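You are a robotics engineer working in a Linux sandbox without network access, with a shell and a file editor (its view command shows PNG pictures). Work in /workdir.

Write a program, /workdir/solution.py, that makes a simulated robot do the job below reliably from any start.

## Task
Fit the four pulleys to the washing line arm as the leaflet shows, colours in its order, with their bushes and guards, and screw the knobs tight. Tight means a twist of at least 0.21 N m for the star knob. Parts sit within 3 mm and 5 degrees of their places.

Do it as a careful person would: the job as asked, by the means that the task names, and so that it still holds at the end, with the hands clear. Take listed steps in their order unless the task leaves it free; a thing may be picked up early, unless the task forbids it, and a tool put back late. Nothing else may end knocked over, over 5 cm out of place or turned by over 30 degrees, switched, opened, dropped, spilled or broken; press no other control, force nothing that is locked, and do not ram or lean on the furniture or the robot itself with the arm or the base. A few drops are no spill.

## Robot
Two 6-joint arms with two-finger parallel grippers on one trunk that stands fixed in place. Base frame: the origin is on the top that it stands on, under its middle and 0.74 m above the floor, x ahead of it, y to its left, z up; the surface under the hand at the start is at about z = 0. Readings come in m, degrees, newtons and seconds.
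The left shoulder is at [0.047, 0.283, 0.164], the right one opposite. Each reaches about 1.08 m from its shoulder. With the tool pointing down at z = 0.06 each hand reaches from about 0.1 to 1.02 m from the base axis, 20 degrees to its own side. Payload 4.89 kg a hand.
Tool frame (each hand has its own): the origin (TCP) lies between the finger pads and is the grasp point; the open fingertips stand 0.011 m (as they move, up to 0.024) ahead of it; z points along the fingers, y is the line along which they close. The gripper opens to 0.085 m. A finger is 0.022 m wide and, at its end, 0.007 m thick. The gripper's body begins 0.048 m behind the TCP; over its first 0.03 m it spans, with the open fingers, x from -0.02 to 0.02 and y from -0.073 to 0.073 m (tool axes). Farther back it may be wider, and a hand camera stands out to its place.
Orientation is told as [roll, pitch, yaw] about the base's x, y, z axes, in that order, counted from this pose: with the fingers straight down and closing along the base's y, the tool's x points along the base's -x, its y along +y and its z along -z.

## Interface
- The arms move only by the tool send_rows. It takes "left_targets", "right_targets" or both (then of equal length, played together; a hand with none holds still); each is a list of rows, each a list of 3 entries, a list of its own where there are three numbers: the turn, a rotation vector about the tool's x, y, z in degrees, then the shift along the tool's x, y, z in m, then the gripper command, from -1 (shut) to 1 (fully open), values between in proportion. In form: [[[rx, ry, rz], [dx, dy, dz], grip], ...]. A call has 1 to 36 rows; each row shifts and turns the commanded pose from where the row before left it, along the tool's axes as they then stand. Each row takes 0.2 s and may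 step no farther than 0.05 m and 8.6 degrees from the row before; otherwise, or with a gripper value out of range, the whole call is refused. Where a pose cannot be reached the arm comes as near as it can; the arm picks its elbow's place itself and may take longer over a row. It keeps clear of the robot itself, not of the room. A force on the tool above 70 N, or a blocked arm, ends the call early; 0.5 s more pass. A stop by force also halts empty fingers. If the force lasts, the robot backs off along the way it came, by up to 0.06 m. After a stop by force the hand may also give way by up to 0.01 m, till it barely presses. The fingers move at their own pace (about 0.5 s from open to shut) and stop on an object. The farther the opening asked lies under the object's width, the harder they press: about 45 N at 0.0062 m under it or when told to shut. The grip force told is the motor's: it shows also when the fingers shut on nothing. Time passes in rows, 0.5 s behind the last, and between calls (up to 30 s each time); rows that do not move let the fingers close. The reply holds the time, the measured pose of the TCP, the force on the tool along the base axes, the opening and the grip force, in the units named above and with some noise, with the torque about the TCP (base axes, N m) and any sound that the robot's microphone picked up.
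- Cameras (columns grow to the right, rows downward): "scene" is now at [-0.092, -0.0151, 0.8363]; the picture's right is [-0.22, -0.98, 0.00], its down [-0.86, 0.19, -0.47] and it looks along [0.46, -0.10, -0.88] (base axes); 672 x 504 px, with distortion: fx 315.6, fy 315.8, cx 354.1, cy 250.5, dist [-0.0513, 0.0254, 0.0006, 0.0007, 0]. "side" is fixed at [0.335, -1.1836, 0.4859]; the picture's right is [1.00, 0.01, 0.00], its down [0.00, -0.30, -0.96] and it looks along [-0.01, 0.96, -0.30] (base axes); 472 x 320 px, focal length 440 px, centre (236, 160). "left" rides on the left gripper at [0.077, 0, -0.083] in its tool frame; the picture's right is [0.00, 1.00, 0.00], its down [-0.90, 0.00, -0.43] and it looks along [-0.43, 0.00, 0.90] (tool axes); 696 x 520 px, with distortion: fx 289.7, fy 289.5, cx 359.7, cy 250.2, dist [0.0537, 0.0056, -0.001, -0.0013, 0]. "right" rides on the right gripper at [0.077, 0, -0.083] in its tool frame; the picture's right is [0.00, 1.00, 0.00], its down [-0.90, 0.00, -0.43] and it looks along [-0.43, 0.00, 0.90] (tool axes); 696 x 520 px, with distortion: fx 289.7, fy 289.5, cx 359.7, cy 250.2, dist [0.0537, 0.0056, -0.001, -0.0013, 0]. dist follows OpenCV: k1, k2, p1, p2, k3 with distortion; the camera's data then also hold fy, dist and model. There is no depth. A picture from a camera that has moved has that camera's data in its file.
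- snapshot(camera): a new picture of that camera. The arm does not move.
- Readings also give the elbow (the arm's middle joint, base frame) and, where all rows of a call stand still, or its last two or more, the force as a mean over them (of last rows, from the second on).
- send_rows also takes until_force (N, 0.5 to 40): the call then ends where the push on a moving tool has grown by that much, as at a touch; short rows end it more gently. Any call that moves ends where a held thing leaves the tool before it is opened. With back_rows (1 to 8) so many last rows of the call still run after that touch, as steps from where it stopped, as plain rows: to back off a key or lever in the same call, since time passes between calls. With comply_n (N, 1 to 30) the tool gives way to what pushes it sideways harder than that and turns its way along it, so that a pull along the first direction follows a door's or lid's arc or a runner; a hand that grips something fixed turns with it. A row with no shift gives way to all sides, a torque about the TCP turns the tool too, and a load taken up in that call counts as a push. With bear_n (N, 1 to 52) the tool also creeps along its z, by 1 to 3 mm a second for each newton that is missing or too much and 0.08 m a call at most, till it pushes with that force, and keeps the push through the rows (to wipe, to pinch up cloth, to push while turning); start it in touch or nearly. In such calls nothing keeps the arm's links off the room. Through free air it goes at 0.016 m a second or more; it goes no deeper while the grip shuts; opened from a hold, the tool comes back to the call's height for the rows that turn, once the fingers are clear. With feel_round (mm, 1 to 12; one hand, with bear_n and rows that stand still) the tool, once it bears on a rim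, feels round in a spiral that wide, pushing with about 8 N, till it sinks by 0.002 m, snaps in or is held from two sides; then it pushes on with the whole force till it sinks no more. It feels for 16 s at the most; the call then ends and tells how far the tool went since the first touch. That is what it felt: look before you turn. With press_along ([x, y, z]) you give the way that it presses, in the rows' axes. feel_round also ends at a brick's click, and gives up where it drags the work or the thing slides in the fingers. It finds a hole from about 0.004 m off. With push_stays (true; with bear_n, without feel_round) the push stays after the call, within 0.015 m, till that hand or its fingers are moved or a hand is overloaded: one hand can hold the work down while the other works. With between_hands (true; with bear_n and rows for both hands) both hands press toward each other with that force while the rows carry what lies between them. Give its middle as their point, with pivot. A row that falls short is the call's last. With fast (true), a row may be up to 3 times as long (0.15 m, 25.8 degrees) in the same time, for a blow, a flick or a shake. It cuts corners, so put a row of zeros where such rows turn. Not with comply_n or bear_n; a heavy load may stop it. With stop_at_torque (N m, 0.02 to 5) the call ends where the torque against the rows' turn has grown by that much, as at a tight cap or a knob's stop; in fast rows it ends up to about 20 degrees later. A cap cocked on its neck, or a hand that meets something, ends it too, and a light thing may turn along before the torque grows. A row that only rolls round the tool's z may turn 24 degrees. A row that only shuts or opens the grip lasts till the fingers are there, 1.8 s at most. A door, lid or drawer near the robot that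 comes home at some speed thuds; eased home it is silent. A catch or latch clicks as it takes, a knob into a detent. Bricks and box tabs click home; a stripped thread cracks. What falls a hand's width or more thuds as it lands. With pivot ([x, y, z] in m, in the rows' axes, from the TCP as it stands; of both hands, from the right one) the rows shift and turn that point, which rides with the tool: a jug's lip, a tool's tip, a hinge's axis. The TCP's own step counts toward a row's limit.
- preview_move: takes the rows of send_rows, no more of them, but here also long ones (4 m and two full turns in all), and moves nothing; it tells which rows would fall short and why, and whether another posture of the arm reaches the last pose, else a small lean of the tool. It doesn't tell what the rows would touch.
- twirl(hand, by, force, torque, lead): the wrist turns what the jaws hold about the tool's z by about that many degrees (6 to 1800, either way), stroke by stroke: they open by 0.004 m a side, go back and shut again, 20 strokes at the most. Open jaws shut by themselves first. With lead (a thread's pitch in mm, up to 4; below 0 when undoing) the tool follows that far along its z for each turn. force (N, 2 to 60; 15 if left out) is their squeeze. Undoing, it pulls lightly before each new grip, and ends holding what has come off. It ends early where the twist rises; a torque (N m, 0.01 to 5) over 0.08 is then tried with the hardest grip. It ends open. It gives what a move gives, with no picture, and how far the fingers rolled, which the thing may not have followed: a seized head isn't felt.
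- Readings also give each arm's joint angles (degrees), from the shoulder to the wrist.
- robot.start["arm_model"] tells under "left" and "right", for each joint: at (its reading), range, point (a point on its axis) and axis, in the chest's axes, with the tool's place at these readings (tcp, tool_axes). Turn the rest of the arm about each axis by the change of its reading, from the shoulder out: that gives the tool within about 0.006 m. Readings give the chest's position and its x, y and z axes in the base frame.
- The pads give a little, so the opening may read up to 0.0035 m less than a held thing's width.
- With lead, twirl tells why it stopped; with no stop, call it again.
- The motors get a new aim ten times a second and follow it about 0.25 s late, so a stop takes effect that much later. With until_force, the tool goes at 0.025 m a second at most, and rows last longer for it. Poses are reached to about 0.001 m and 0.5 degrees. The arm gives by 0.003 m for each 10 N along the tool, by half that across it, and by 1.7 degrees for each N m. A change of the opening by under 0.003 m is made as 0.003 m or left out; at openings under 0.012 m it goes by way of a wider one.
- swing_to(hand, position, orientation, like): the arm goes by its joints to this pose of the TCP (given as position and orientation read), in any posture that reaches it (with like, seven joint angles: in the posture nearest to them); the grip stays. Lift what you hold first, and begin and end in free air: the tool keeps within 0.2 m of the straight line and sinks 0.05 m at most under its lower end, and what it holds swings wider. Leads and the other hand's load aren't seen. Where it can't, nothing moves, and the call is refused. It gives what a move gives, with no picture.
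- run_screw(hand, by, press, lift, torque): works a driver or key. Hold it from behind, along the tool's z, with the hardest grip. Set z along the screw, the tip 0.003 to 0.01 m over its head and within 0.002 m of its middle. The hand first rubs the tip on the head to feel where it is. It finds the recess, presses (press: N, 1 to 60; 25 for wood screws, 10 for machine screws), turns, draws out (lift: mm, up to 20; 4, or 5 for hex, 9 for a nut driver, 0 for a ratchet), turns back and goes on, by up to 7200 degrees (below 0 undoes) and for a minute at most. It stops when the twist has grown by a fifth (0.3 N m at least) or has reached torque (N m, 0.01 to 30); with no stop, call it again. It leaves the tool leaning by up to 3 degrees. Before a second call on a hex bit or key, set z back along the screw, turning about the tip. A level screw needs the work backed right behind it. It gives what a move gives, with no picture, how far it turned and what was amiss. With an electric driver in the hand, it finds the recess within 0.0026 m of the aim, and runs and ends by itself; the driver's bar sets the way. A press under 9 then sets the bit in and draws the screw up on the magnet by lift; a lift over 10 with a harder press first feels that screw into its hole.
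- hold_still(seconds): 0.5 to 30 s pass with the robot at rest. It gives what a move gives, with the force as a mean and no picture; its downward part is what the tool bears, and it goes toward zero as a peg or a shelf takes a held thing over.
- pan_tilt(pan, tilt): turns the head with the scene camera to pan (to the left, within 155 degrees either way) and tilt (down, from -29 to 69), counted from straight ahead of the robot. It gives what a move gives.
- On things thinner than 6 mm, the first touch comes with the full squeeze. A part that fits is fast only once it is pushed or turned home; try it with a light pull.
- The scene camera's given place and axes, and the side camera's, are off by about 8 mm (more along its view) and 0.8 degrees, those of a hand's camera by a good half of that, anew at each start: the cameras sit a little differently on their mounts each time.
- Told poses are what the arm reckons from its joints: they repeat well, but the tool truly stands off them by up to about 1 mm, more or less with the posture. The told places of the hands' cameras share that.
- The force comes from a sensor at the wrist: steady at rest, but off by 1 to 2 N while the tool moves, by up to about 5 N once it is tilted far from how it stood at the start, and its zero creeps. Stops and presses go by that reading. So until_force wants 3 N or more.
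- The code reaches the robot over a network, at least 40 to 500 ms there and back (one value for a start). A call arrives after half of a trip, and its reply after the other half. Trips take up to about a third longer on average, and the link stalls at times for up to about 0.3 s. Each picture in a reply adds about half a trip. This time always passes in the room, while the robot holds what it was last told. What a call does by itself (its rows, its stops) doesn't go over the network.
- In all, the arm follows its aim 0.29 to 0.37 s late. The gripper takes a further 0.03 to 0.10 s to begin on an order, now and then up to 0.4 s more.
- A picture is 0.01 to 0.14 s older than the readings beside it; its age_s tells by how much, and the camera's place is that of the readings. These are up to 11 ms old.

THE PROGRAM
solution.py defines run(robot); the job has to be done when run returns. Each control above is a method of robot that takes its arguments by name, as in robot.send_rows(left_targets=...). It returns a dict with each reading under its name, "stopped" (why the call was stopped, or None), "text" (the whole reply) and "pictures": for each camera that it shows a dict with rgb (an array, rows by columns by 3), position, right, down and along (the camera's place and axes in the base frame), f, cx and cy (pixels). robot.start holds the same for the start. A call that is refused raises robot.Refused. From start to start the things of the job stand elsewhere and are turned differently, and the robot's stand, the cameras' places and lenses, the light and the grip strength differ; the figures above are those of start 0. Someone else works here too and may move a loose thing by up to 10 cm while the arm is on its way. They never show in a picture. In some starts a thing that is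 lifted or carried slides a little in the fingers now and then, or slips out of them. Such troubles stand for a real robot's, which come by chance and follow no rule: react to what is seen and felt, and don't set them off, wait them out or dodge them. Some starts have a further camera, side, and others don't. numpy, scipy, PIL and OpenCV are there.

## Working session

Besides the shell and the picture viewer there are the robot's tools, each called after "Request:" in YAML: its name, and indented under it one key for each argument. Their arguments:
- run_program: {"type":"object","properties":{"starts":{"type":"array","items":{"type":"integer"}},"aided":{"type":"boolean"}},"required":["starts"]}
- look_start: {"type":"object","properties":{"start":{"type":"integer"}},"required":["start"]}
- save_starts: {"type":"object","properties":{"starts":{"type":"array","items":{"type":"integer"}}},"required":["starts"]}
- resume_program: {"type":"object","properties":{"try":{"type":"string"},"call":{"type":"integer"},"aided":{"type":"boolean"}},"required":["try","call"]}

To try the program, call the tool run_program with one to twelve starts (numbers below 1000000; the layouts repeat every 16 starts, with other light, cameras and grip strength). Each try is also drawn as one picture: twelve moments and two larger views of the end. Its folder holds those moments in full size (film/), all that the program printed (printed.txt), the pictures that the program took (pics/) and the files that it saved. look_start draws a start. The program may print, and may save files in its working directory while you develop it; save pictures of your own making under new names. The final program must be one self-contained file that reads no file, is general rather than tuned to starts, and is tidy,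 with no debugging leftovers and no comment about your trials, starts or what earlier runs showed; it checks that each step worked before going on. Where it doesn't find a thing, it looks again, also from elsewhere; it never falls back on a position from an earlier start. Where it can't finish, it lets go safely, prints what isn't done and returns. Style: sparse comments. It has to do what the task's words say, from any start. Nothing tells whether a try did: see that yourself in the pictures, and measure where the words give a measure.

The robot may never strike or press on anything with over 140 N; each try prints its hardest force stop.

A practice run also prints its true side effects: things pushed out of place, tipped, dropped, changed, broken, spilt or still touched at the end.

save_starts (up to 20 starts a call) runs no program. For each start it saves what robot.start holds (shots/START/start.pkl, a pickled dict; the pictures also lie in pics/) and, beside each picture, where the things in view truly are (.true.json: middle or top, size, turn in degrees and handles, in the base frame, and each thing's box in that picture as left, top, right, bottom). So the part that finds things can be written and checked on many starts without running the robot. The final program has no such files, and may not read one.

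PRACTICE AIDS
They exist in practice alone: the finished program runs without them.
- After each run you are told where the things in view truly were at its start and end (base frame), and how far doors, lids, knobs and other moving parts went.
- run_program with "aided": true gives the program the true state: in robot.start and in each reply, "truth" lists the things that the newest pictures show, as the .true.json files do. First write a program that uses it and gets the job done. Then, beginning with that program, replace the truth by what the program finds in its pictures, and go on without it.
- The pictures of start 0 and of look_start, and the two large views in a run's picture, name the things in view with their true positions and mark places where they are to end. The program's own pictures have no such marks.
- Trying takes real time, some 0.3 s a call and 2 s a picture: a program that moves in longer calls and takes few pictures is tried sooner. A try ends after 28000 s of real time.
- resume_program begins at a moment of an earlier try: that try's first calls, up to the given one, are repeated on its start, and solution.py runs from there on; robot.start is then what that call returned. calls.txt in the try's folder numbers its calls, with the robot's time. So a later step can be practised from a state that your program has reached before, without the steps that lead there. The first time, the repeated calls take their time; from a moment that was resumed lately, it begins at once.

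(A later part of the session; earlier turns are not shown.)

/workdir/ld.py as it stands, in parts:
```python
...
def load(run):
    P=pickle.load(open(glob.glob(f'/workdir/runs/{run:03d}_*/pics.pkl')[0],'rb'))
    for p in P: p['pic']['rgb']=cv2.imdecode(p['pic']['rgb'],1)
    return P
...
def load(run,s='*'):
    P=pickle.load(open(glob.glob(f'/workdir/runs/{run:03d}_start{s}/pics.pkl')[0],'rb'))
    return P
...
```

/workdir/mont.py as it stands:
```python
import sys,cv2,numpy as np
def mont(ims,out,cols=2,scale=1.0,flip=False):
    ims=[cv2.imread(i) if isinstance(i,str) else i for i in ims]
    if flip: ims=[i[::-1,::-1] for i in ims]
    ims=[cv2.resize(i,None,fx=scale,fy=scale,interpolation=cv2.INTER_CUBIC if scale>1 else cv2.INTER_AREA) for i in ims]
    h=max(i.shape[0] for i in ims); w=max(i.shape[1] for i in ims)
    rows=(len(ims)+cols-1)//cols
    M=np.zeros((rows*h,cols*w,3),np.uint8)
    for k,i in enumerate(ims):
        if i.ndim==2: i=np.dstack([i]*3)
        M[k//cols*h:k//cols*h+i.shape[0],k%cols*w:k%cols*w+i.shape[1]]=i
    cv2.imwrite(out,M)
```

Request:
run_program:
  starts: [100,101,102,103,104,105,106,107,108,109]

```text
start 100: the program ran to its end; ended at 1067 s after 511 calls; force stops 0; side effects: none; picture: runs/017_start100/film.png
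truly, at the start (base frame, m): brass bush middle [0.216, 0.095, 0.011], turned -159.0 degrees; green pulley middle [0.463, 0.24, 0.009], turned 34.0 degrees; line guard middle [0.283, -0.485, 0.008], turned -159.0 degrees; brass bush middle [0.359, 0.075, 0.011], turned 45.0 degrees; red pulley middle [0.12, 0.17, 0.009], turned -122.0 degrees; line guard middle [0.454, -0.261, 0.008], turned -84.0 degrees; brass bush middle [0.432, -0.012, 0.011], turned -95.0 degrees; blue pulley middle [0.201, -0.026, 0.009], turned -1.0 degrees; line guard middle [0.19, -0.144, 0.008], turned -48.0 degrees; brass bush middle [0.471, 0.044, 0.011], turned 65.0 degrees; yellow pulley middle [0.539, 0.124, 0.009], turned -42.0 degrees; line guard middle [0.164, -0.258, 0.008], turned 25.0 degrees; star knob middle [0.324, 0.15, 0.01], turned -76.0 degrees; star knob middle [0.378, -0.266, 0.01], turned -114.0 degrees; star knob middle [0.537, -0.427, 0.01], turned 171.0 degrees; star knob middle [0.423, -0.094, 0.01], turned -123.0 degrees
truly, at the end (base frame, m): brass bush middle [0.305, -0.09, 0.031], turned -175.0 degrees; green pulley middle [0.305, 0.0, 0.031], turned 49.0 degrees; line guard middle [0.305, -0.18, 0.045], turned -129.0 degrees; brass bush middle [0.305, -0.27, 0.031], turned -67.0 degrees; line guard middle [0.306, -0.09, 0.045], turned -83.0 degrees; brass bush middle [0.305, 0.0, 0.031], turned -125.0 degrees; blue pulley middle [0.305, -0.18, 0.031], turned -16.0 degrees; line guard middle [0.305, 0.0, 0.045], turned -63.0 degrees; brass bush middle [0.305, -0.18, 0.031], turned 67.0 degrees; yellow pulley middle [0.305, -0.27, 0.031], turned 33.0 degrees; line guard middle [0.305, -0.27, 0.045], turned -166.0 degrees; star knob middle [0.305, -0.18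, 0.062], turned 157.0 degrees; star knob middle [0.305, 0.0, 0.062], turned 43.0 degrees; star knob middle [0.305, -0.27, 0.062], turned 111.0 degrees; star knob middle [0.305, -0.09, 0.062], turned 171.0 degrees
end 1067s
z [] tilts []
All four pulleys are fitted and their knobs are tight.
real 1114 cpu 52

start 101: the program ran to its end; ended at 1146 s after 606 calls; force stops 0; side effects: none; picture: runs/017_start101/film.png
truly, at the start (base frame, m): brass bush middle [0.397, -0.042, 0.011], turned 4.0 degrees; green pulley middle [0.478, 0.113, 0.009], turned 13.0 degrees; line guard middle [0.155, -0.322, 0.008], turned 82.0 degrees; brass bush middle [0.469, -0.095, 0.011], turned 174.0 degrees; red pulley middle [0.137, 0.286, 0.009], turned 0.0 degrees; line guard middle [0.459, -0.561, 0.008], turned 51.0 degrees; brass bush middle [0.149, -0.013, 0.011], turned -109.0 degrees; blue pulley middle [0.47, 0.264, 0.009], turned 101.0 degrees; line guard middle [0.307, -0.475, 0.008], turned 86.0 degrees; brass bush middle [0.392, 0.162, 0.011], turned -9.0 degrees; yellow pulley middle [0.191, 0.096, 0.009], turned -97.0 degrees; line guard middle [0.409, -0.276, 0.008], turned 47.0 degrees; star knob middle [0.232, -0.112, 0.01], turned -131.0 degrees; star knob middle [0.116, -0.158, 0.01], turned 127.0 degrees; star knob middle [0.173, -0.077, 0.01], turned -81.0 degrees; star knob middle [0.241, -0.601, 0.01], turned -56.0 degrees
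truly, at the end (base frame, m): brass bush middle [0.305, -0.27, 0.031], turned 31.0 degrees; green pulley middle [0.305, 0.0, 0.031], turned 13.0 degrees; line guard middle [0.305, -0.27, 0.045], turned 167.0 degrees; brass bush middle [0.305, 0.0, 0.031], turned 179.0 degrees; red pulley middle [0.305, -0.09, 0.031], turned -55.0 degrees; line guard middle [0.305, -0.09, 0.045], turned 97.0 degrees; brass bush middle [0.305, -0.18, 0.031], turned 116.0 degrees; blue pulley middle [0.305, -0.18, 0.031], turned 131.0 degrees; line guard middle [0.305, -0.18, 0.045], turned 59.0 degrees; brass bush middle [0.305, -0.09, 0.031], turned -69.0 degrees; yellow pulley middle [0.306, -0.271, 0.031], turned -81.0 degrees; line guard middle [0.305, 0.0, 0.045], turned 33.0 degrees; star knob middle [0.305, 0.0, 0.062], turned 169.0 degrees; star knob middle [0.305, -0.18, 0.062], turned 169.0 degrees; star knob middle [0.305, -0.09, 0.062], turned -126.0 degrees; star knob middle [0.305, -0.27, 0.062], turned 42.0 degrees
end 1145s
z [] tilts []
ob for stud 4: the arm stopped on its way (stopped in row
All four pulleys are fitted and their knobs are tight.
real 1261 cpu 95

start 102: the program ran to its end; ended at 992 s after 485 calls; force stops 0; side effects: none; picture: runs/017_start102/film.png
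truly, at the start (base frame, m): brass bush middle [0.251, 0.238, 0.011], turned -23.0 degrees; green pulley middle [0.28, 0.318, 0.009], turned -33.0 degrees; line guard middle [0.284, -0.433, 0.008], turned 175.0 degrees; brass bush middle [0.22, 0.023, 0.011], turned 153.0 degrees; red pulley middle [0.535, 0.257, 0.009], turned 89.0 degrees; line guard middle [0.332, -0.32, 0.008], turned -110.0 degrees; brass bush middle [0.427, 0.051, 0.011], turned -109.0 degrees; blue pulley middle [0.564, 0.162, 0.009], turned -152.0 degrees; line guard middle [0.461, -0.309, 0.008], turned 45.0 degrees; brass bush middle [0.453, -0.164, 0.011], turned 44.0 degrees; yellow pulley middle [0.368, 0.329, 0.009], turned -121.0 degrees; line guard middle [0.149, -0.318, 0.008], turned -140.0 degrees; star knob middle [0.367, 0.009, 0.01], turned -3.0 degrees; star knob middle [0.429, -0.031, 0.01], turned -170.0 degrees; star knob middle [0.504, -0.075, 0.01], turned 98.0 degrees; star knob middle [0.209, -0.084, 0.01], turned -147.0 degrees
truly, at the end (base frame, m): green pulley middle [0.306, 0.1, 0.031], turned -33.0 degrees; line guard middle [0.305, -0.08, 0.045], turned 178.0 degrees; brass bush middle [0.305, 0.01, 0.031], turned 140.0 degrees; red pulley middle [0.306, 0.01, 0.031], turned 104.0 degrees; line guard middle [0.305, 0.1, 0.045], turned -125.0 degrees; blue pulley middle [0.305, -0.079, 0.031], turned -77.0 degrees; line guard middle [0.305, 0.01, 0.045], turned 74.0 degrees; brass bush middle [0.305, -0.08, 0.031], turned 44.0 degrees; yellow pulley middle [0.305, -0.169, 0.031], turned -76.0 degrees; line guard middle [0.305, -0.17, 0.045], turned 8.0 degrees; star knob middle [0.305, 0.1, 0.062], turned 154.0 degrees; star knob middle [0.305, 0.01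, 0.062], turned -126.0 degrees; star knob middle [0.305, -0.17, 0.062], turned 50.0 degrees; star knob middle [0.305, -0.08, 0.062], turned 153.0 degrees
end 992s
z [] tilts []
All four pulleys are fitted and their knobs are tight.
real 1108 cpu 53

start 103: the program ran to its end; ended at 1109 s after 545 calls; force stops 0; side effects: none; picture: runs/017_start103/film.png
truly, at the start (base frame, m): brass bush middle [0.091, 0.301, 0.011], turned 172.0 degrees; green pulley middle [0.378, 0.24, 0.009], turned 14.0 degrees; line guard middle [0.189, -0.315, 0.008], turned -41.0 degrees; brass bush middle [0.302, 0.25, 0.011], turned -126.0 degrees; red pulley middle [0.446, 0.323, 0.009], turned 155.0 degrees; line guard middle [0.365, -0.292, 0.008], turned 135.0 degrees; brass bush middle [0.37, -0.026, 0.011], turned 3.0 degrees; blue pulley middle [0.167, 0.086, 0.009], turned 151.0 degrees; line guard middle [0.394, -0.123, 0.008], turned -117.0 degrees; brass bush middle [0.474, 0.009, 0.011], turned 28.0 degrees; yellow pulley middle [0.3, 0.414, 0.009], turned -55.0 degrees; line guard middle [0.341, -0.49, 0.008], turned 27.0 degrees; star knob middle [0.435, 0.142, 0.01], turned -124.0 degrees; star knob middle [0.166, -0.152, 0.01], turned -100.0 degrees; star knob middle [0.242, 0.157, 0.01], turned -166.0 degrees; star knob middle [0.416, -0.015, 0.01], turned 5.0 degrees
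truly, at the end (base frame, m): brass bush middle [0.305, -0.17, 0.031], turned -158.0 degrees; green pulley middle [0.305, 0.099, 0.031], turned -28.0 degrees; line guard middle [0.305, -0.17, 0.045], turned 78.0 degrees; red pulley middle [0.305, 0.01, 0.031], turned 154.0 degrees; line guard middle [0.305, 0.01, 0.045], turned 149.0 degrees; brass bush middle [0.305, 0.1, 0.031], turned 15.0 degrees; blue pulley middle [0.304, -0.08, 0.031], turned -164.0 degrees; line guard middle [0.305, 0.101, 0.045], turned -132.0 degrees; brass bush middle [0.305, 0.01, 0.031], turned 29.0 degrees; yellow pulley middle [0.305, -0.17, 0.031], turned 40.0 degrees; line guard middle [0.305, -0.08, 0.045], turned 57.0 degrees; star knob middle [0.305, 0.01, 0.062], turned 163.0 degrees; star knob middle [0.305, -0.08, 0.062], turned -12.0 degrees; star knob middle [0.305, -0.17, 0.062], turned 168.0 degrees; star knob middle [0.305, 0.1, 0.062], turned 46.0 degrees
end 1109s
z [] tilts []
hand
yellow pulley for stud 4: it has slid in the fingers
All four pulleys are fitted and their knobs are tight.
real 1149 cpu 62

start 104: the program ran to its end; ended at 1022 s after 480 calls; force stops 0; side effects: none; picture: runs/017_start104/film.png
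truly, at the start (base frame, m): brass bush middle [0.405, 0.359, 0.011], turned 18.0 degrees; green pulley middle [0.106, 0.264, 0.009], turned -109.0 degrees; line guard middle [0.184, -0.14, 0.008], turned -55.0 degrees; brass bush middle [0.421, 0.183, 0.011], turned 2.0 degrees; red pulley middle [0.227, 0.449, 0.009], turned 24.0 degrees; line guard middle [0.217, -0.3, 0.008], turned 110.0 degrees; brass bush middle [0.379, -0.039, 0.011], turned 29.0 degrees; blue pulley middle [0.223, 0.311, 0.009], turned 174.0 degrees; line guard middle [0.4, 0.101, 0.008], turned -87.0 degrees; brass bush middle [0.222, 0.01, 0.011], turned 39.0 degrees; yellow pulley middle [0.432, 0.26, 0.009], turned 39.0 degrees; line guard middle [0.494, -0.174, 0.008], turned -86.0 degrees; star knob middle [0.203, 0.103, 0.01], turned -106.0 degrees; star knob middle [0.183, 0.194, 0.01], turned -166.0 degrees; star knob middle [0.143, 0.036, 0.01], turned 8.0 degrees; star knob middle [0.576, -0.272, 0.01], turned -155.0 degrees
truly, at the end (base frame, m): brass bush middle [0.305, -0.07, 0.031], turned 48.0 degrees; green pulley middle [0.305, 0.2, 0.031], turned -70.0 degrees; line guard middle [0.305, 0.11, 0.045], turned -35.0 degrees; brass bush middle [0.305, 0.2, 0.031], turned 34.0 degrees; red pulley middle [0.305, 0.11, 0.031], turned 54.0 degrees; line guard middle [0.305, -0.07, 0.045], turned -25.0 degrees; brass bush middle [0.305, 0.02, 0.031], turned 13.0 degrees; blue pulley middle [0.304, 0.02, 0.031], turned 54.0 degrees; line guard middle [0.304, 0.2, 0.045], turned -105.0 degrees; brass bush middle [0.305, 0.11, 0.031], turned 24.0 degrees; yellow pulley middle [0.305, -0.07, 0.031], turned 54.0 degrees; line guard middle [0.305, 0.02, 0.045], turned -71.0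 degrees; star knob middle [0.305, 0.2, 0.062], turned -77.0 degrees; star knob middle [0.305, -0.07, 0.062], turned 84.0 degrees; star knob middle [0.305, 0.11, 0.062], turned 165.0 degrees; star knob middle [0.305, 0.02, 0.062], turned 157.0 degrees
end 1022s
z [] tilts []
All four pulleys are fitted and their knobs are tight.
real 1088 cpu 41

start 105: the program ran to its end; ended at 1265 s after 504 calls; force stops 0; side effects: none; picture: runs/017_start105/film.png
truly, at the start (base frame, m): brass bush middle [0.374, -0.016, 0.011], turned -37.0 degrees; green pulley middle [0.171, -0.151, 0.009], turned -22.0 degrees; line guard middle [0.128, -0.539, 0.008], turned 170.0 degrees; brass bush middle [0.209, -0.252, 0.011], turned -64.0 degrees; red pulley middle [0.231, 0.25, 0.009], turned 95.0 degrees; line guard middle [0.175, -0.36, 0.008], turned -1.0 degrees; brass bush middle [0.484, 0.146, 0.011], turned 41.0 degrees; blue pulley middle [0.399, -0.105, 0.009], turned -4.0 degrees; line guard middle [0.46, -0.42, 0.008], turned -109.0 degrees; brass bush middle [0.44, -0.323, 0.011], turned -87.0 degrees; yellow pulley middle [0.221, 0.094, 0.009], turned -6.0 degrees; line guard middle [0.237, -0.497, 0.008], turned -96.0 degrees; star knob middle [0.499, -0.261, 0.01], turned -95.0 degrees; star knob middle [0.289, -0.378, 0.01], turned 50.0 degrees; star knob middle [0.42, 0.043, 0.01], turned -20.0 degrees; star knob middle [0.417, -0.216, 0.01], turned 164.0 degrees
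truly, at the end (base frame, m): brass bush middle [0.305, 0.0, 0.031], turned -5.0 degrees; green pulley middle [0.305, 0.0, 0.031], turned 38.0 degrees; line guard middle [0.306, -0.09, 0.045], turned -160.0 degrees; brass bush middle [0.305, -0.27, 0.031], turned 145.0 degrees; red pulley middle [0.306, -0.089, 0.031], turned 5.0 degrees; line guard middle [0.305, -0.27, 0.045], turned 179.0 degrees; brass bush middle [0.305, -0.09, 0.031], turned 40.0 degrees; blue pulley middle [0.305, -0.179, 0.031], turned -21.0 degrees; line guard middle [0.305, 0.0, 0.045], turned -109.0 degrees; brass bush middle [0.305, -0.18, 0.031], turned -86.0 degrees; yellow pulley middle [0.305, -0.269, 0.031], turned 8.0 degrees; line guard middle [0.305, -0.18, 0.045], turned -50.0 degrees; star knob middle [0.305, -0.27, 0.062], turned -68.0 degrees; star knob middle [0.305, -0.18, 0.062], turned 111.0 degrees; star knob middle [0.305, -0.09, 0.062], turned -69.0 degrees; star knob middle [0.305, 0.0, 0.062], turned 107.0 degrees
end 1264s
z [] tilts []
All four pulleys are fitted and their knobs are tight.
real 1269 cpu 61

start 106: the program ran to its end; ended at 998 s after 525 calls; force stops 0; side effects: none; picture: runs/017_start106/film.png
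truly, at the start (base frame, m): brass bush middle [0.428, 0.194, 0.011], turned 41.0 degrees; green pulley middle [0.257, 0.277, 0.009], turned 52.0 degrees; line guard middle [0.293, -0.273, 0.008], turned -179.0 degrees; brass bush middle [0.383, 0.077, 0.011], turned -93.0 degrees; red pulley middle [0.466, -0.066, 0.009], turned -9.0 degrees; line guard middle [0.334, -0.446, 0.008], turned -25.0 degrees; brass bush middle [0.49, -0.179, 0.011], turned -74.0 degrees; blue pulley middle [0.105, 0.007, 0.009], turned -163.0 degrees; line guard middle [0.187, -0.075, 0.008], turned -13.0 degrees; brass bush middle [0.389, -0.136, 0.011], turned 157.0 degrees; yellow pulley middle [0.437, 0.335, 0.009], turned 143.0 degrees; line guard middle [0.458, -0.36, 0.008], turned -87.0 degrees; star knob middle [0.247, 0.1, 0.01], turned -68.0 degrees; star knob middle [0.101, -0.109, 0.01], turned -146.0 degrees; star knob middle [0.374, -0.329, 0.01], turned 34.0 degrees; star knob middle [0.371, -0.081, 0.01], turned 71.0 degrees
truly, at the end (base frame, m): brass bush middle [0.305, 0.01, 0.031], turned 28.0 degrees; green pulley middle [0.306, 0.1, 0.031], turned -24.0 degrees; line guard middle [0.305, 0.01, 0.045], turned -89.0 degrees; brass bush middle [0.305, 0.1, 0.031], turned -64.0 degrees; red pulley middle [0.306, 0.01, 0.031], turned -76.0 degrees; line guard middle [0.305, -0.17, 0.045], turned -3.0 degrees; brass bush middle [0.305, -0.17, 0.031], turned -73.0 degrees; blue pulley middle [0.305, -0.08, 0.031], turned -98.0 degrees; line guard middle [0.305, 0.1, 0.045], turned -28.0 degrees; brass bush middle [0.305, -0.08, 0.031], turned 143.0 degrees; yellow pulley middle [0.305, -0.17, 0.031], turned -172.0 degrees; line guard middle [0.305, -0.08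, 0.045], turned -72.0 degrees; star knob middle [0.305, 0.01, 0.062], turned 111.0 degrees; star knob middle [0.305, -0.08, 0.062], turned 112.0 degrees; star knob middle [0.305, -0.17, 0.062], turned 46.0 degrees; star knob middle [0.305, 0.1, 0.062], turned -132.0 degrees
end 998s
z [] tilts []
he hand
red pulley for stud 2: it didn't go onto its stud
All four pulleys are fitted and their knobs are tight.
real 1060 cpu 56

start 107: the program ran to its end; ended at 1084 s after 472 calls; force stops 0; side effects: none; picture: runs/017_start107/film.png
truly, at the start (base frame, m): brass bush middle [0.423, -0.164, 0.011], turned 133.0 degrees; green pulley middle [0.106, 0.136, 0.009], turned -81.0 degrees; line guard middle [0.45, -0.236, 0.008], turned 98.0 degrees; brass bush middle [0.352, 0.265, 0.011], turned 27.0 degrees; red pulley middle [0.24, 0.193, 0.009], turned -130.0 degrees; line guard middle [0.136, -0.275, 0.008], turned 135.0 degrees; brass bush middle [0.222, -0.097, 0.011], turned 90.0 degrees; blue pulley middle [0.445, 0.019, 0.009], turned 10.0 degrees; line guard middle [0.247, -0.623, 0.008], turned -93.0 degrees; brass bush middle [0.128, 0.066, 0.011], turned 100.0 degrees; yellow pulley middle [0.203, -0.025, 0.009], turned 0.0 degrees; line guard middle [0.368, -0.521, 0.008], turned 180.0 degrees; star knob middle [0.203, -0.176, 0.01], turned 151.0 degrees; star knob middle [0.466, -0.063, 0.01], turned 138.0 degrees; star knob middle [0.376, -0.236, 0.01], turned -132.0 degrees; star knob middle [0.503, -0.322, 0.01], turned 151.0 degrees
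truly, at the end (base frame, m): brass bush middle [0.305, 0.0, 0.031], turned 163.0 degrees; green pulley middle [0.305, 0.0, 0.031], turned 114.0 degrees; line guard middle [0.305, 0.0, 0.045], turned 82.0 degrees; brass bush middle [0.305, -0.18, 0.031], turned 57.0 degrees; red pulley middle [0.305, -0.09, 0.031], turned -176.0 degrees; line guard middle [0.305, -0.27, 0.045], turned 119.0 degrees; brass bush middle [0.305, -0.09, 0.031], turned 120.0 degrees; blue pulley middle [0.305, -0.179, 0.031], turned 10.0 degrees; line guard middle [0.305, -0.18, 0.045], turned -47.0 degrees; brass bush middle [0.305, -0.27, 0.031], turned 114.0 degrees; yellow pulley middle [0.306, -0.27, 0.031], turned 0.0 degrees; line guard middle [0.305, -0.09, 0.045], turned -135.0 degrees; star knob middle [0.305, -0.18, 0.062], turned 53.0 degrees; star knob middle [0.305, -0.09, 0.062], turned 169.0 degrees; star knob middle [0.305, 0.0, 0.062], turned 51.0 degrees; star knob middle [0.305, -0.27, 0.062], turned 172.0 degrees
end 1084s
z [] tilts []
All four pulleys are fitted and their knobs are tight.
real 1135 cpu 51

start 108: the program ran to its end; ended at 1202 s after 505 calls; force stops 0; side effects: none; picture: runs/017_start108/film.png
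truly, at the start (base frame, m): brass bush middle [0.385, 0.133, 0.011], turned -73.0 degrees; green pulley middle [0.339, 0.502, 0.009], turned 171.0 degrees; line guard middle [0.359, -0.233, 0.008], turned -124.0 degrees; brass bush middle [0.443, 0.419, 0.011], turned -13.0 degrees; red pulley middle [0.204, 0.304, 0.009], turned -2.0 degrees; line guard middle [0.098, -0.276, 0.008], turned 66.0 degrees; brass bush middle [0.487, 0.108, 0.011], turned 37.0 degrees; blue pulley middle [0.432, 0.302, 0.009], turned -90.0 degrees; line guard middle [0.107, -0.104, 0.008], turned -123.0 degrees; brass bush middle [0.434, 0.126, 0.011], turned -178.0 degrees; yellow pulley middle [0.32, 0.398, 0.009], turned 82.0 degrees; line guard middle [0.157, 0.042, 0.008], turned -104.0 degrees; star knob middle [0.464, -0.17, 0.01], turned -53.0 degrees; star knob middle [0.26, -0.272, 0.01], turned 7.0 degrees; star knob middle [0.203, 0.141, 0.01], turned 6.0 degrees; star knob middle [0.254, -0.035, 0.01], turned -154.0 degrees
truly, at the end (base frame, m): brass bush middle [0.305, 0.2, 0.031], turned -105.0 degrees; green pulley middle [0.305, 0.2, 0.031], turned -174.0 degrees; line guard middle [0.305, 0.02, 0.045], turned 147.0 degrees; brass bush middle [0.305, -0.07, 0.031], turned 33.0 degrees; red pulley middle [0.304, 0.11, 0.031], turned -156.0 degrees; line guard middle [0.305, -0.07, 0.045], turned 110.0 degrees; brass bush middle [0.305, 0.02, 0.031], turned 37.0 degrees; blue pulley middle [0.306, 0.02, 0.031], turned -90.0 degrees; line guard middle [0.305, 0.11, 0.045], turned -152.0 degrees; brass bush middle [0.305, 0.11, 0.031], turned 170.0 degrees; yellow pulley middle [0.305, -0.07, 0.031], turned 97.0 degrees; line guard middle [0.305, 0.2, 0.045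], turned -30.0 degrees; star knob middle [0.305, 0.11, 0.062], turned -5.0 degrees; star knob middle [0.305, 0.02, 0.062], turned 113.0 degrees; star knob middle [0.305, 0.2, 0.062], turned -71.0 degrees; star knob middle [0.305, -0.07, 0.062], turned -11.0 degrees
end 1201s
z [] tilts []
guard for stud 3: it isn't under the hand
All four pulleys are fitted and their knobs are tight.
real 1205 cpu 49

start 109: the program ran to its end; ended at 1086 s after 600 calls; force stops 0; side effects: none; picture: runs/017_start109/film.png
truly, at the start (base frame, m): brass bush middle [0.406, -0.075, 0.011], turned -56.0 degrees; green pulley middle [0.18, -0.099, 0.009], turned 97.0 degrees; line guard middle [0.264, -0.359, 0.008], turned 127.0 degrees; brass bush middle [0.062, -0.067, 0.011], turned 171.0 degrees; red pulley middle [0.356, 0.228, 0.009], turned 100.0 degrees; line guard middle [0.3, -0.475, 0.008], turned 2.0 degrees; brass bush middle [0.376, 0.289, 0.011], turned -79.0 degrees; blue pulley middle [0.417, 0.087, 0.009], turned 172.0 degrees; line guard middle [0.443, -0.357, 0.008], turned -78.0 degrees; brass bush middle [0.232, -0.186, 0.011], turned 16.0 degrees; yellow pulley middle [0.592, 0.159, 0.009], turned 173.0 degrees; line guard middle [0.408, -0.522, 0.008], turned 177.0 degrees; star knob middle [0.392, -0.215, 0.01], turned -26.0 degrees; star knob middle [0.045, -0.256, 0.01], turned 82.0 degrees; star knob middle [0.423, -0.131, 0.01], turned -122.0 degrees; star knob middle [0.223, -0.278, 0.01], turned 92.0 degrees
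truly, at the end (base frame, m): brass bush middle [0.305, 0.0, 0.031], turned -25.0 degrees; green pulley middle [0.305, 0.001, 0.031], turned 81.0 degrees; line guard middle [0.305, -0.18, 0.045], turned 82.0 degrees; brass bush middle [0.305, -0.27, 0.031], turned 75.0 degrees; red pulley middle [0.306, -0.09, 0.031], turned 100.0 degrees; line guard middle [0.305, -0.27, 0.045], turned 14.0 degrees; brass bush middle [0.305, -0.18, 0.031], turned -110.0 degrees; blue pulley middle [0.305, -0.181, 0.031], turned 175.0 degrees; line guard middle [0.305, 0.0, 0.045], turned -33.0 degrees; brass bush middle [0.305, -0.09, 0.031], turned 2.0 degrees; yellow pulley middle [0.306, -0.269, 0.031], turned -148.0 degrees; line guard middle [0.305, -0.09, 0.045], turned -140.0 degrees; star knob middle [0.305, -0.09, 0.062], turned -8.0 degrees; star knob middle [0.305, -0.27, 0.062], turned -125.0 degrees; star knob middle [0.305, 0.0, 0.062], turned -66.0 degrees; star knob middle [0.305, -0.18, 0.062], turned -68.0 degrees
end 1086s
z [] tilts []
ob for stud 4: what was taken for it looks different from
All four pulleys are fitted and their knobs are tight.
real 1157 cpu 85
```

```bash
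cd /workdir; mkdir -p bak/v6 && cp src/*.py bak/v6/; for s in 100 101 102 103 104 105 106 107 108 109; do echo "== $s"; grep -v "^[ >]" runs/017_start$s/log.txt | grep -v "^real\|^All four" | cut -c1-220; done; ls runs/017_start100; cat runs/017_start100/printed.txt | cut -c1-300
```

```text
== 100
== 101
bush for stud 1: it isn't under the hand
bush for stud 1: it has slid in the fingers
knob for stud 4: the arm stopped on its way (stopped in row 6 (right hand): the held thing left the tool; the commanded pose is now the measured one)
== 102
== 103
bush for stud 1: it isn't under the hand
yellow pulley for stud 4: it has slid in the fingers
== 104
== 105
== 106
red pulley for stud 2: it didn't come up with the hand
red pulley for stud 2: it didn't go onto its stud
== 107
== 108
guard for stud 3: it isn't under the hand
== 109
knob for stud 4: what was taken for it looks different from near by
calls.txt
film
film.png
log.txt
pics
pics.pkl
printed.txt
rooms.pkl
solution.py
end 1067s
z [] tilts []
All four pulleys are fitted and their knobs are tight.
real 1114 cpu 52
```

View /workdir/runs/017_start100/film.png

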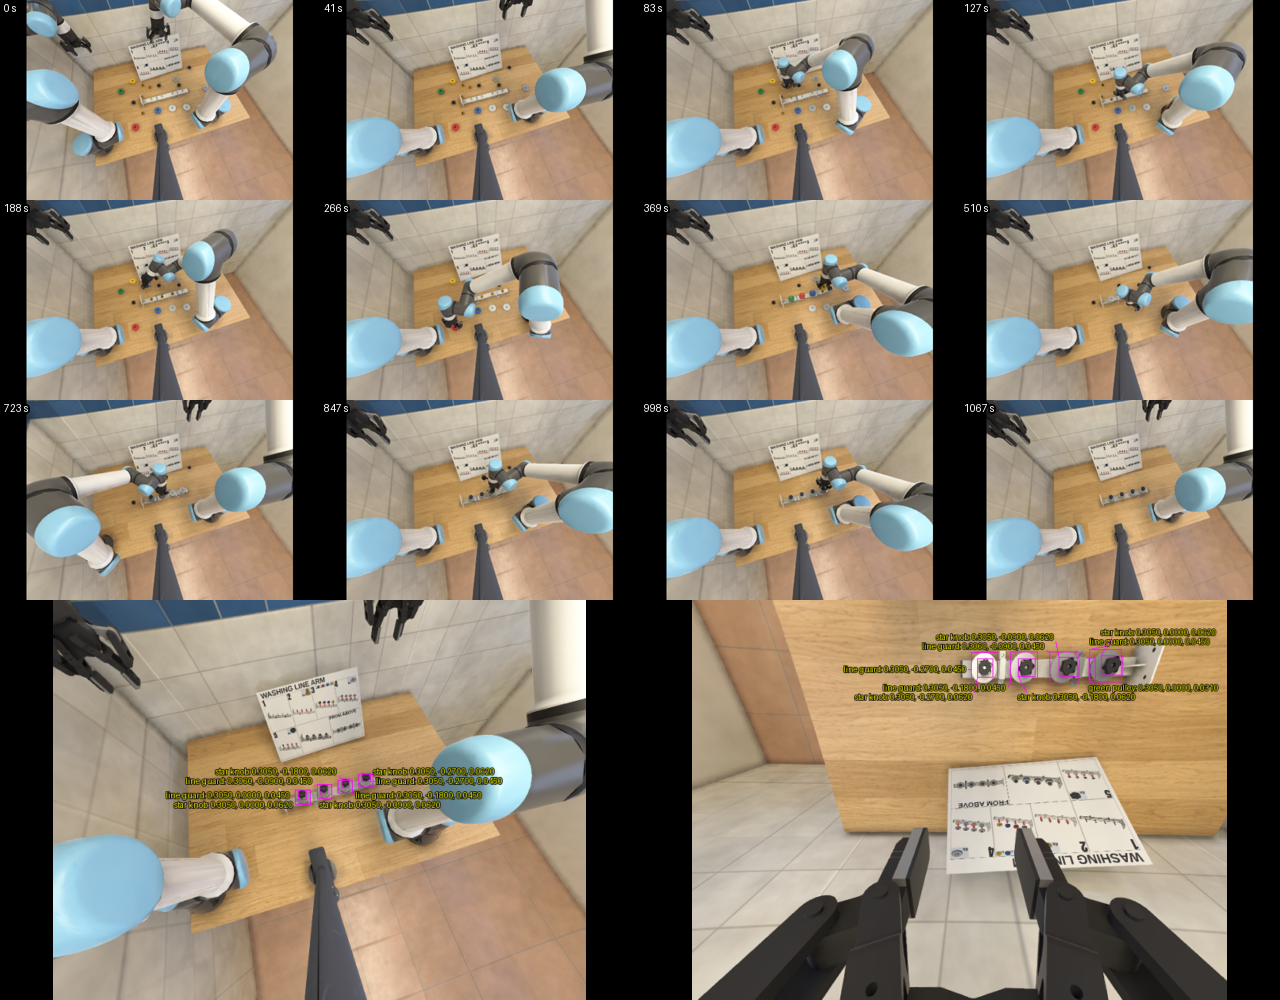

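```bash
cd /workdir && cat runs/017_*/log.txt | grep -o "'sound[^}]*\|'heard[^}]*" | cut -c1-100 | sed 's/[0-9.]\+/N/g' | sort | uniq -c; cat runs/017_*/log.txt | grep twirl | grep -o "'stopped': '[^']*'" | sort | uniq -c; cat runs/017_*/log.txt | grep twirl | grep -vc stopped; d=runs/017_start106; n=$(grep -n "didn't come up" $d/log.txt | cut -d: -f1); m=$(grep -n "didn't go onto" $d/log.txt | cut -d: -f1); sed -n "$((n-2)),$((n))p" $d/log.txt | cut -c1-200; echo ...; sed -n "$((m-17)),$((m+22))p" $d/log.txt | cut -c1-250
```

```text
     40 'stopped': 'the twist at the wrist rose to the torque asked for'
4
  #125 223s send_ r  [465.1, -67.1, 23.1] [0.1, -0.1, 0.0] F [-0.3, -0.3, 0.3] Mz 0.0 w51.7 37.3 
  #126 225s send_ r  [464.3, -67.1, 129.4] [0.1, -0.2, 0.0] F [-0.3, -0.1, -0.4] Mz -0.01 w0.0 23.8 {'stopped': 'row 7: the held thing left the tool'}
red pulley for stud 2: it didn't come up with the hand
...
 = choose (red(465,-55), [464.9 -55.0 22.6 0.0 0.0 45.0])
  #135 248s send_ r  [465.3, -54.8, 48.0] [0.0, -0.4, 45.1] F [-1.0, -0.3, 0.3] Mz 0.02 w69.1 0.0 
  #136 pic 45 right
  #137 250s send_ r {'until_force': 6} [465.1, -54.9, 23.3] [0.0, -0.4, 45.1] F [-0.3, 0.2, 0.6] Mz 0.02 w69.1 0.0 
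  #138 252s send_ r  [465.0, -54.9, 23.4] [0.0, -0.4, 45.1] F [-0.2, -0.1, 0.6] Mz 0.01 w51.7 36.7 
  #139 254s send_ r  [464.8, -55.2, 128.8] [0.0, -0.4, 45.1] F [0.1, -0.5, -0.9] Mz -0.02 w51.7 37.0 
 = take True
  #140 256s send_ r  [305.3, 8.5, 134.8] [-0.2, -0.3, -0.1] F [-0.5, -0.3, -0.3] Mz 0.0 w51.7 36.9 
  #141 pic 46 right
 = swing ([305.2 8.3 111.5], 0, 0.6984)
> slip_on (red, 1)
  #142 258s send_ r  [305.7, 9.0, 99.6] [0.3, -0.3, 0.0] F [-0.1, 0.1, 0.1] Mz 0.01 w51.7 37.1 
  #143 259s send_ r  [305.8, 9.1, 93.3] [0.3, -0.3, 0.0] F [-0.2, -0.2, 0.1] Mz 0.01 w51.7 36.9 
  #144 263s send_ r {'until_force': 10} [306.8, 9.5, 55.7] [0.3, -0.4, 0.0] F [-0.3, -0.2, 1.3] Mz 0.02 w51.1 36.8 {'stopped': 'row 18: touch'}
  #145 268s send_ r {'bear_n': 8, 'feel_round': 4} [306.5, 8.3, 55.6] [0.9, -0.4, 0.0] F [0.1, 1.1, 0.2] Mz 0.01 w51.1 36.7 {'stopped': 'row 3: it sank and bears again, or is held from two sides', 'the right tool went since the first touch': [-0.0001
  #146 273s send_ r {'bear_n': 12, 'feel_round': 4} [305.9, 10.1, 55.5] [0.3, -0.5, 0.0] F [0.4, -0.5, 0.6] Mz 0.0 w51.1 36.3 {'stopped': 'row 3: it sank and bears again, or is held from two sides', 'the right tool went since the first touch': [-0.00
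  #147 279s send_ r {'bear_n': 30, 'feel_round': 4} [306.7, 8.5, 55.3] [0.7, -0.4, 0.0] F [-0.3, 0.3, 0.8] Mz -0.01 w51.1 36.0 {'stopped': 'row 3: it sank and bears again, or is held from two sides', 'the right tool went since the first touch': [0.00
red pulley for stud 2: it didn't go onto its stud
> recover (1)
  #148 281s send_ r  [306.5, 7.6, 135.1] [0.7, -0.4, 0.0] F [0.3, -0.5, -0.7] Mz 0.0 w51.1 36.5 
> put_down (1)
  #149 284s send_ r  [406.0, 23.8, 49.0] [0.2, 0.0, 0.0] F [-0.4, 0.1, -0.2] Mz 0.02 w51.1 36.7 
  #150 286s send_ r {'until_force': 5} [406.3, 24.4, 23.2] [0.2, -0.1, 0.0] F [-1.1, 0.1, 3.6] Mz 0.02 w51.1 36.1 
  #151 288s send_ r  [406.4, 24.4, 22.1] [0.2, -0.1, 0.0] F [-0.3, -0.4, 0.7] Mz 0.01 w69.1 0.1 
  #152 290s send_ r  [406.0, 24.2, 135.0] [0.2, -0.1, 0.0] F [-0.2, -0.3, -0.3] Mz -0.01 w69.1 0.1 
  #153 291s send_ r  [304.8, 8.9, 124.8] [0.2, -0.1, 0.0] F [0.7, -0.3, -0.2] Mz 0.01 w84.8 0.0 
  #154 pic 47 right
 = rise ([305.2 8.9 27.5], 0.1095)
  #155 293s send_ r  [305.0, 9.1, 149.8] [0.3, -0.1, 0.0] F [-0.6, 0.1, -0.8] Mz -0.02 w85.1 0.0 
  #156 296s send_ r  [305.1, 9.1, 149.7] [0.2, 0.1, -70.1] F [-0.2, -0.4, 0.1] Mz -0.03 w85.1 0.1 
  #157 pic 48 right
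 = rise ([304.9 8.8 26.9], 0.1293)
 = choose (red(406,24|0.90), [405.7 24.4 22.6 0.0 0.0 -45.0])
  #158 298s send_ r  [405.9, 24.4, 129.2] [0.1, -0.2, -44.9] F [-0.2, -0.2, -0.1] Mz 0.0 w70.0 0.1 
  #159 pic 49 right
  #160 303s send_ r  [399.8, 12.0, 96.3] [0.0, -9.9, 59.8] F [0.0, 0.1, 0.6] Mz 0.0 w85.1 0.1 
  #161 pic 50 right
  #162 307s send_ r  [418.6, 16.9, 96.2] [-0.1, -9.8, 149.9] F [-0.7, -0.2, -0.4] Mz -0.03 w85.1 0.1 
  #163 pic 51 right
 = attitude red 3 [406.6 24.0 0.0] tilt 0 score 0.98
```

```bash
cd /workdir && d=runs/017_start106; m=$(grep -n "didn't go onto" $d/log.txt | cut -d: -f1); sed -n "$((m-3)),$((m-1))p" $d/log.txt | cut -c150-400; sed -n "$((m+23)),$((m+42))p" $d/log.txt | cut -c1-170; cat ld.py; python3 - <<'E'
from ld import *
import pickle,cv2,numpy as np
P=pickle.load(open('runs/017_start106/pics.pkl','rb'))
ims=[cv2.imdecode(P[i]['pic']['rgb'],1)[...,::-1][130:460,180:540] for i in (45,46,47,48,53,54)]
cv2.imwrite('v/a.png',np.vstack([np.hstack(ims[:3]),np.hstack(ims[3:])]))
E
```

```text
nk and bears again, or is held from two sides', 'the right tool went since the first touch': [-0.0001, -0.0011, -0.0003]}
sank and bears again, or is held from two sides', 'the right tool went since the first touch': [-0.0004, 0.0017, -0.0001]}
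 sank and bears again, or is held from two sides', 'the right tool went since the first touch': [0.0006, -0.0015, -0.0001]}
 = examine red(407,24)
 = choose (red(407,24), [406.6 24.0 22.6 0.0 0.0 30.0])
  #164 315s send_ r  [406.4, 23.7, 49.2] [0.0, -0.2, 29.9] F [-0.1, 0.4, 0.7] Mz 0.02 w70.0 0.0 
  #165 pic 52 right
  #166 317s send_ r {'until_force': 6} [406.7, 24.7, 22.5] [0.0, -0.1, 29.9] F [-0.2, -0.3, 0.2] Mz 0.02 w70.0 0.2 
  #167 319s send_ r  [406.7, 24.7, 22.8] [0.0, -0.2, 29.9] F [-0.3, -0.3, 0.5] Mz 0.02 w50.4 37.0 
  #168 321s send_ r  [406.3, 23.8, 129.2] [0.0, -0.2, 29.9] F [0.1, 0.1, -0.6] Mz -0.03 w50.4 36.8 
 = take True
  #169 323s send_ r  [304.8, 8.6, 134.9] [0.2, -0.2, 0.1] F [0.4, -0.3, -0.2] Mz 0.01 w50.4 36.0 
  #170 pic 53 right
 = swing ([303.9 8.1 112.4], 0, 0.6807)
> slip_on (red, 1)
  #171 325s send_ r  [305.9, 9.6, 99.1] [0.2, -0.3, 0.2] F [-0.6, -0.6, 0.3] Mz 0.01 w50.4 36.4 
  #172 326s send_ r  [305.8, 9.4, 92.2] [0.1, -0.2, 0.2] F [0.4, -0.1, 0.5] Mz 0.01 w50.4 36.7 
  #173 330s send_ r {'until_force': 10} [306.2, 9.7, 45.8] [0.1, -0.3, 0.2] F [-0.4, -0.9, 5.1] Mz 0.02 w50.4 36.8 
  #174 332s send_ r  [306.3, 9.7, 45.8] [0.1, -0.2, 0.2] F [0.0, -0.3, 0.4] Mz 0.02 w62.5 0.0 
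  #175 334s send_ r  [305.8, 9.3, 111.1] [0.1, -0.2, 0.2] F [0.0, -0.1, -0.3] Mz 0.0 w62.5 0.1 
  #176 pic 54 right
 = rise ([305.2 8.9 23.0], 0.679)
  #177 335s send_ r  [306.0, 9.1, 135.4] [0.1, -0.2, 0.2] F [0.0, -0.4, -0.4] Mz -0.03 w62.5 0.1 
import pickle,glob,cv2,numpy as np
from mont import mont
for f in sorted(glob.glob('/workdir/src/*.py')): exec(open(f).read())
def load(run):
    P=pickle.load(open(glob.glob(f'/workdir/runs/{run:03d}_*/pics.pkl')[0],'rb'))
    for p in P: p['pic']['rgb']=cv2.imdecode(p['pic']['rgb'],1)
    return P
def bgr(i): return np.ascontiguousarray(np.clip(i,0,255).astype(np.uint8)[:,:,::-1])
np.set_printoptions(suppress=True,linewidth=200,precision=3)
import json,time
def short(n): 
    a=n.split(); return a[0] if a[-1]=='pulley' else a[-1]
def truth(s):
    T={}
    for f in glob.glob(f'/workdir/shots/{s}/pics/*.true.json'):
        for t in json.load(open(f))['things']:
            if 'leaflet' not in t['name']: T[(short(t['name']),tuple(t['centre']))]=1
    return list(T)
def shot(s): return pickle.load(open(f'/workdir/shots/{s}/start.pkl','rb'))
def load(run,s='*'):
    P=pickle.load(open(glob.glob(f'/workdir/runs/{run:03d}_start{s}/pics.pkl')[0],'rb'))
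    return P
def mounts(run,s):
    import re
    M={}; last=None
    for l in open(f'/workdir/runs/{run:03d}_start{s}/log.txt'):
        if ' pic ' in l: last=l.split()[-1]
        if l.startswith(' = mount'): M[last]=np.array(re.findall(r'-?[\d.]+',l)[:6],float)/[1000,1000,1000,57.3,57.3,57.3]
    return M
class _H(Hand):
    def __init__(s): pass
def view(p,M={}):
    pic=dict(p['pic']); pic['rgb']=cv2.imdecode(pic['rgb'],1); c=p['cam']
    if c not in('left','right'): return View(pic)
    h=_H(); l=p['last']; h.name=c; h.now=np.r_[l[c+'_position'],l[c+'_orientation']]; h.width=l[c+'_grip_width']; h.mount=M.get(c,np.zeros(6))
    class R: snapshot=staticmethod(lambda camera:{'pictures':{camera:pic}})
    h.robot=R; v=h.look(); v.hand=h; return v
def crop(v,foot,shape=None,axis=UP,half=0.035,px=300):
    c=v.project(foot+0.01*axis); r=half*290/((foot-v.p)@v.R)[2]; k=px/(2*r)
    M=np.array([[k,0,px/2-k*c[0]],[0,k,px/2-k*c[1]]]); im=cv2.warpAffine(bgr(v.rgb),M,(px,px),flags=cv2.INTER_CUBIC)
    if shape:
        e1=unit(np.cross(axis,[.53,.85,.01])); t=heading(np.linspace(0,2*np.pi,20,endpoint=False)); C=t[:,:1]*e1+t[:,1:2]*np.cross(axis,e1)
        for ring in shape.rings:
            for q in v.project(foot+ring[1]*axis+ring[0]*C)@M[:,:2].T+M[:,2]: cv2.circle(im,tuple(np.round(q).astype(int)),1,(255,0,255),-1)
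    return im
def after(P,n): return next(p for p in P if p['n']>n)
def tr(p,word=''): return [(short(t['name']),t['centre'],t['yaw'],t['tilt']) for t in (p['truth'] or []) if word in t['name']]
```

View /workdir/v/a.png

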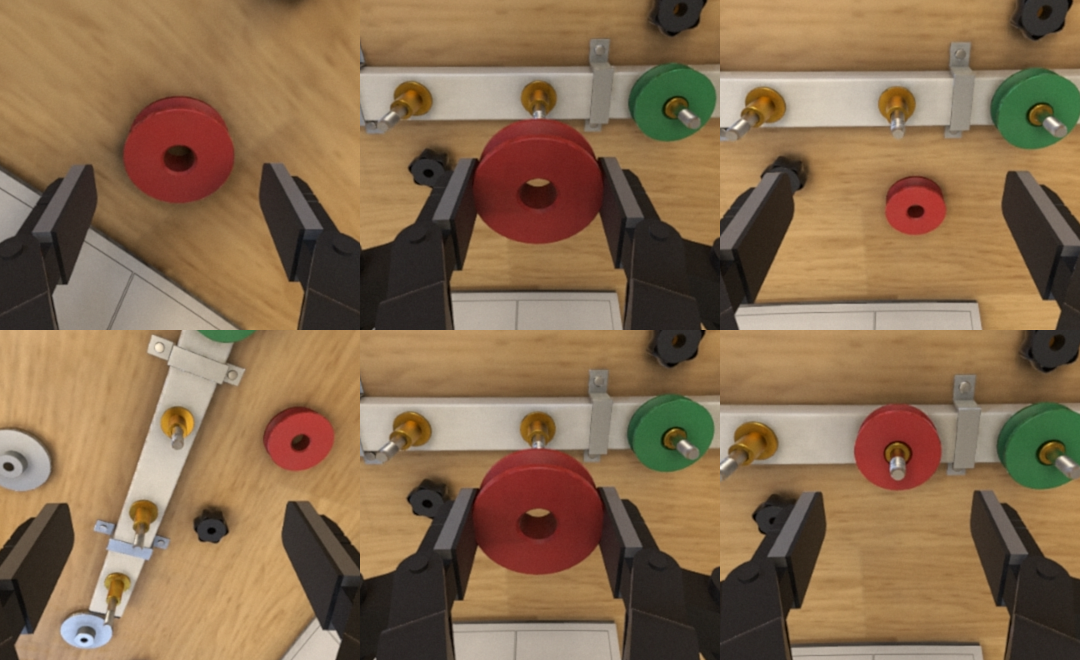

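```bash
cd /workdir && cat fake.py plan0.py srch.py; python3 - <<'E'
import pickle,numpy as np
L=pickle.load(open('lay.pkl','rb'))
print(type(L), len(L)); x=L[0]; print({k:(v if k!='parts' else v[:2]) for k,v in x.items()} if isinstance(x,dict) else [str(v)[:200] for v in x])
E
nproc
```

```text
from ld import *
L=pickle.load(open('/workdir/lay.pkl','rb'))
class FR:
    def __init__(s,st): s.start=st
def room(s):
    st=shot(s); hands=[Hand(FR(st),n) for n in ('left','right')]; r=Room(hands); l=L[s]
    v=View(st['pictures']['scene']); seen=TableMap(v).parts()
    d=[np.array(c[:2])-p.xy for n,c in l['parts'] for p in seen if p.name==n and apart(c,p.xy)<0.04]; d=np.median(d,axis=0)
    r.studs=l['bar'][0]+d+np.outer([.135,.045,-.045,-.135],[0,1])-[0,0.012]; r.leaflet=(l['leaf'][0]+d,l['leaf'][1]); r.left_wall=max(l['edge']+d[1]+0.03,0.53)
    r.loose=[Part(n,np.array(c[:2]),1) for n,c in l['parts']]
    return st,r,d
def room_of(run,s):
    import re
    st,r,d=room(int(s)%16); r.loose=[]
    for l in open(f'/workdir/runs/{int(run):03d}_start{s}/log.txt'):
        if l.startswith(' = mount'): r.studs=np.array(re.findall(r'-?[\d.]+',l)[6:],float).reshape(4,2)/1000
    for h in r.hands: h.now=h.aim=h.parked
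    return r
from fake import *
import sys
FR.preview_move=lambda s,**k:(print('TOO MANY') if len(list(k.values())[0])>36 else 0,{'text':'every row is in reach'})[1]
for s in map(int,sys.argv[1:]):
    st,r,d=room(s); j=Job(FR(st)); j.room=r; j.hands=r.hands; out=[]; t=time.time()
    def park(): j.hand.now=j.hand.aim=j.hand.parked
    j.park=park; all_=list(r.loose)
    for p in all_:
      for stud in (0,3):
        for h in r.hands: h.now=h.aim=h.parked; h.load=None
        j.hand=r.hands[stud==0]; r.loose=list(all_); part=p; txt=''
        for k in range(4):
            try: _,q=j.choose([part],j.hands,stud)
            except Setback: txt+=' NONE'; break
            h=j.hand; hi,lo=approach(q); g=r.clearance(h,[q,lo,hi],p.width+WIDE_GAP,part).min()
            txt+=f' ({part.xy[0]:.2f},{part.xy[1]:.2f}){h.name[0]} y{q[5]:.0f} p{q[4]:.0f} g{g*1000:.0f}'
            if q[4]==0 and j.reaches(h,p.shape,stud): break
            h.now=q; h.load=Load(p.name,h.to_tool(part.foot),UP@axes(q[3:])); h.width=p.width; h.opening=0; h.now=h.aim=hi; r.loose.remove(part)
            down=next(j.landings(stud),None)
            if down is None: txt+=' NOSPOT'; break
            h.now=down; part=Part(p.name,h.from_tool(h.load.foot),.9); r.loose.append(part); h.load=None; h.now=h.aim=approach(down)[0]
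        if k>1 or 'NO' in txt or (stud==0 and int(txt.split(' g')[1].split()[0])<7): out.append(f'{p.name}>{stud}'+txt)
    print(s,'%.0fs'%(time.time()-t),'; '.join(out))
from fake import *
import sys
for s in map(int,sys.argv[1:]):
    st,r,d=room(s)
    job=Job.__new__(Job); job.hands=r.hands; job.hand=r.hands[0]; job.room=r; job.misses=[]; job.fallen=set()
    for h in r.hands: h.now=h.aim=h.parked
    log=[]
    def go(goal,opening=None,then=(),settle=0):
        h=job.hand
        if next(r.routes(h,goal),None) is None: log.append('noway'); raise Setback('x')
        h.now=h.aim=goal
    job.go=go
    pic=st['pictures']['scene']; job.scene=lambda: View({**pic,'position':pic['position']+at(d,0)})
    def mk(h):
        def snap(camera):
            R=axes(h.now[3:]); p=dict(st['pictures'][camera]); p.update(right=R@[0,1,0],down=R@[-.9,0,-.43],along=R@[-.43,0,.9]); log.append(camera[0]+str(np.round(h.now[[0,1,4,5]]*[100,100,1,1]).astype(int).tolist())); return {'pictures':{camera:p}}
        h.robot.snapshot=snap
    for h in r.hands: mk(h)
    hid=[p for p in r.loose if not r.shows(job.scene(),p.xy)]
    def obs(v):
        for p in list(hid):
            if v.p[2]<0.5 and r.shows(v,p.xy,radius=0.04) and apart(p.xy,v.p)<1.3*v.p[2]-0.03: log.append('**'+p.name); hid.remove(p)
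    job.observe=obs
    print(s,'hidden',[(p.name,p.xy) for p in hid]); t=time.time(); job.search('none'); print(len(log),'%.1fs'%(time.time()-t),' '.join(log).replace(', ',','),'left',len(hid))
<class 'dict'> 36
{'bar': (array([0.288, 0.002]), np.float64(-0.017453292519943295), 0.9824182987213135), 'leaf': (array([ 0.54 , -0.082]), np.float64(0.0), 0.9695218205451965), 'edge': np.float64(0.594), 'parts': [('bush', (0.431, 0.262, 0.011)), ('green', (0.268, 0.24, 0.009))]}
2
```

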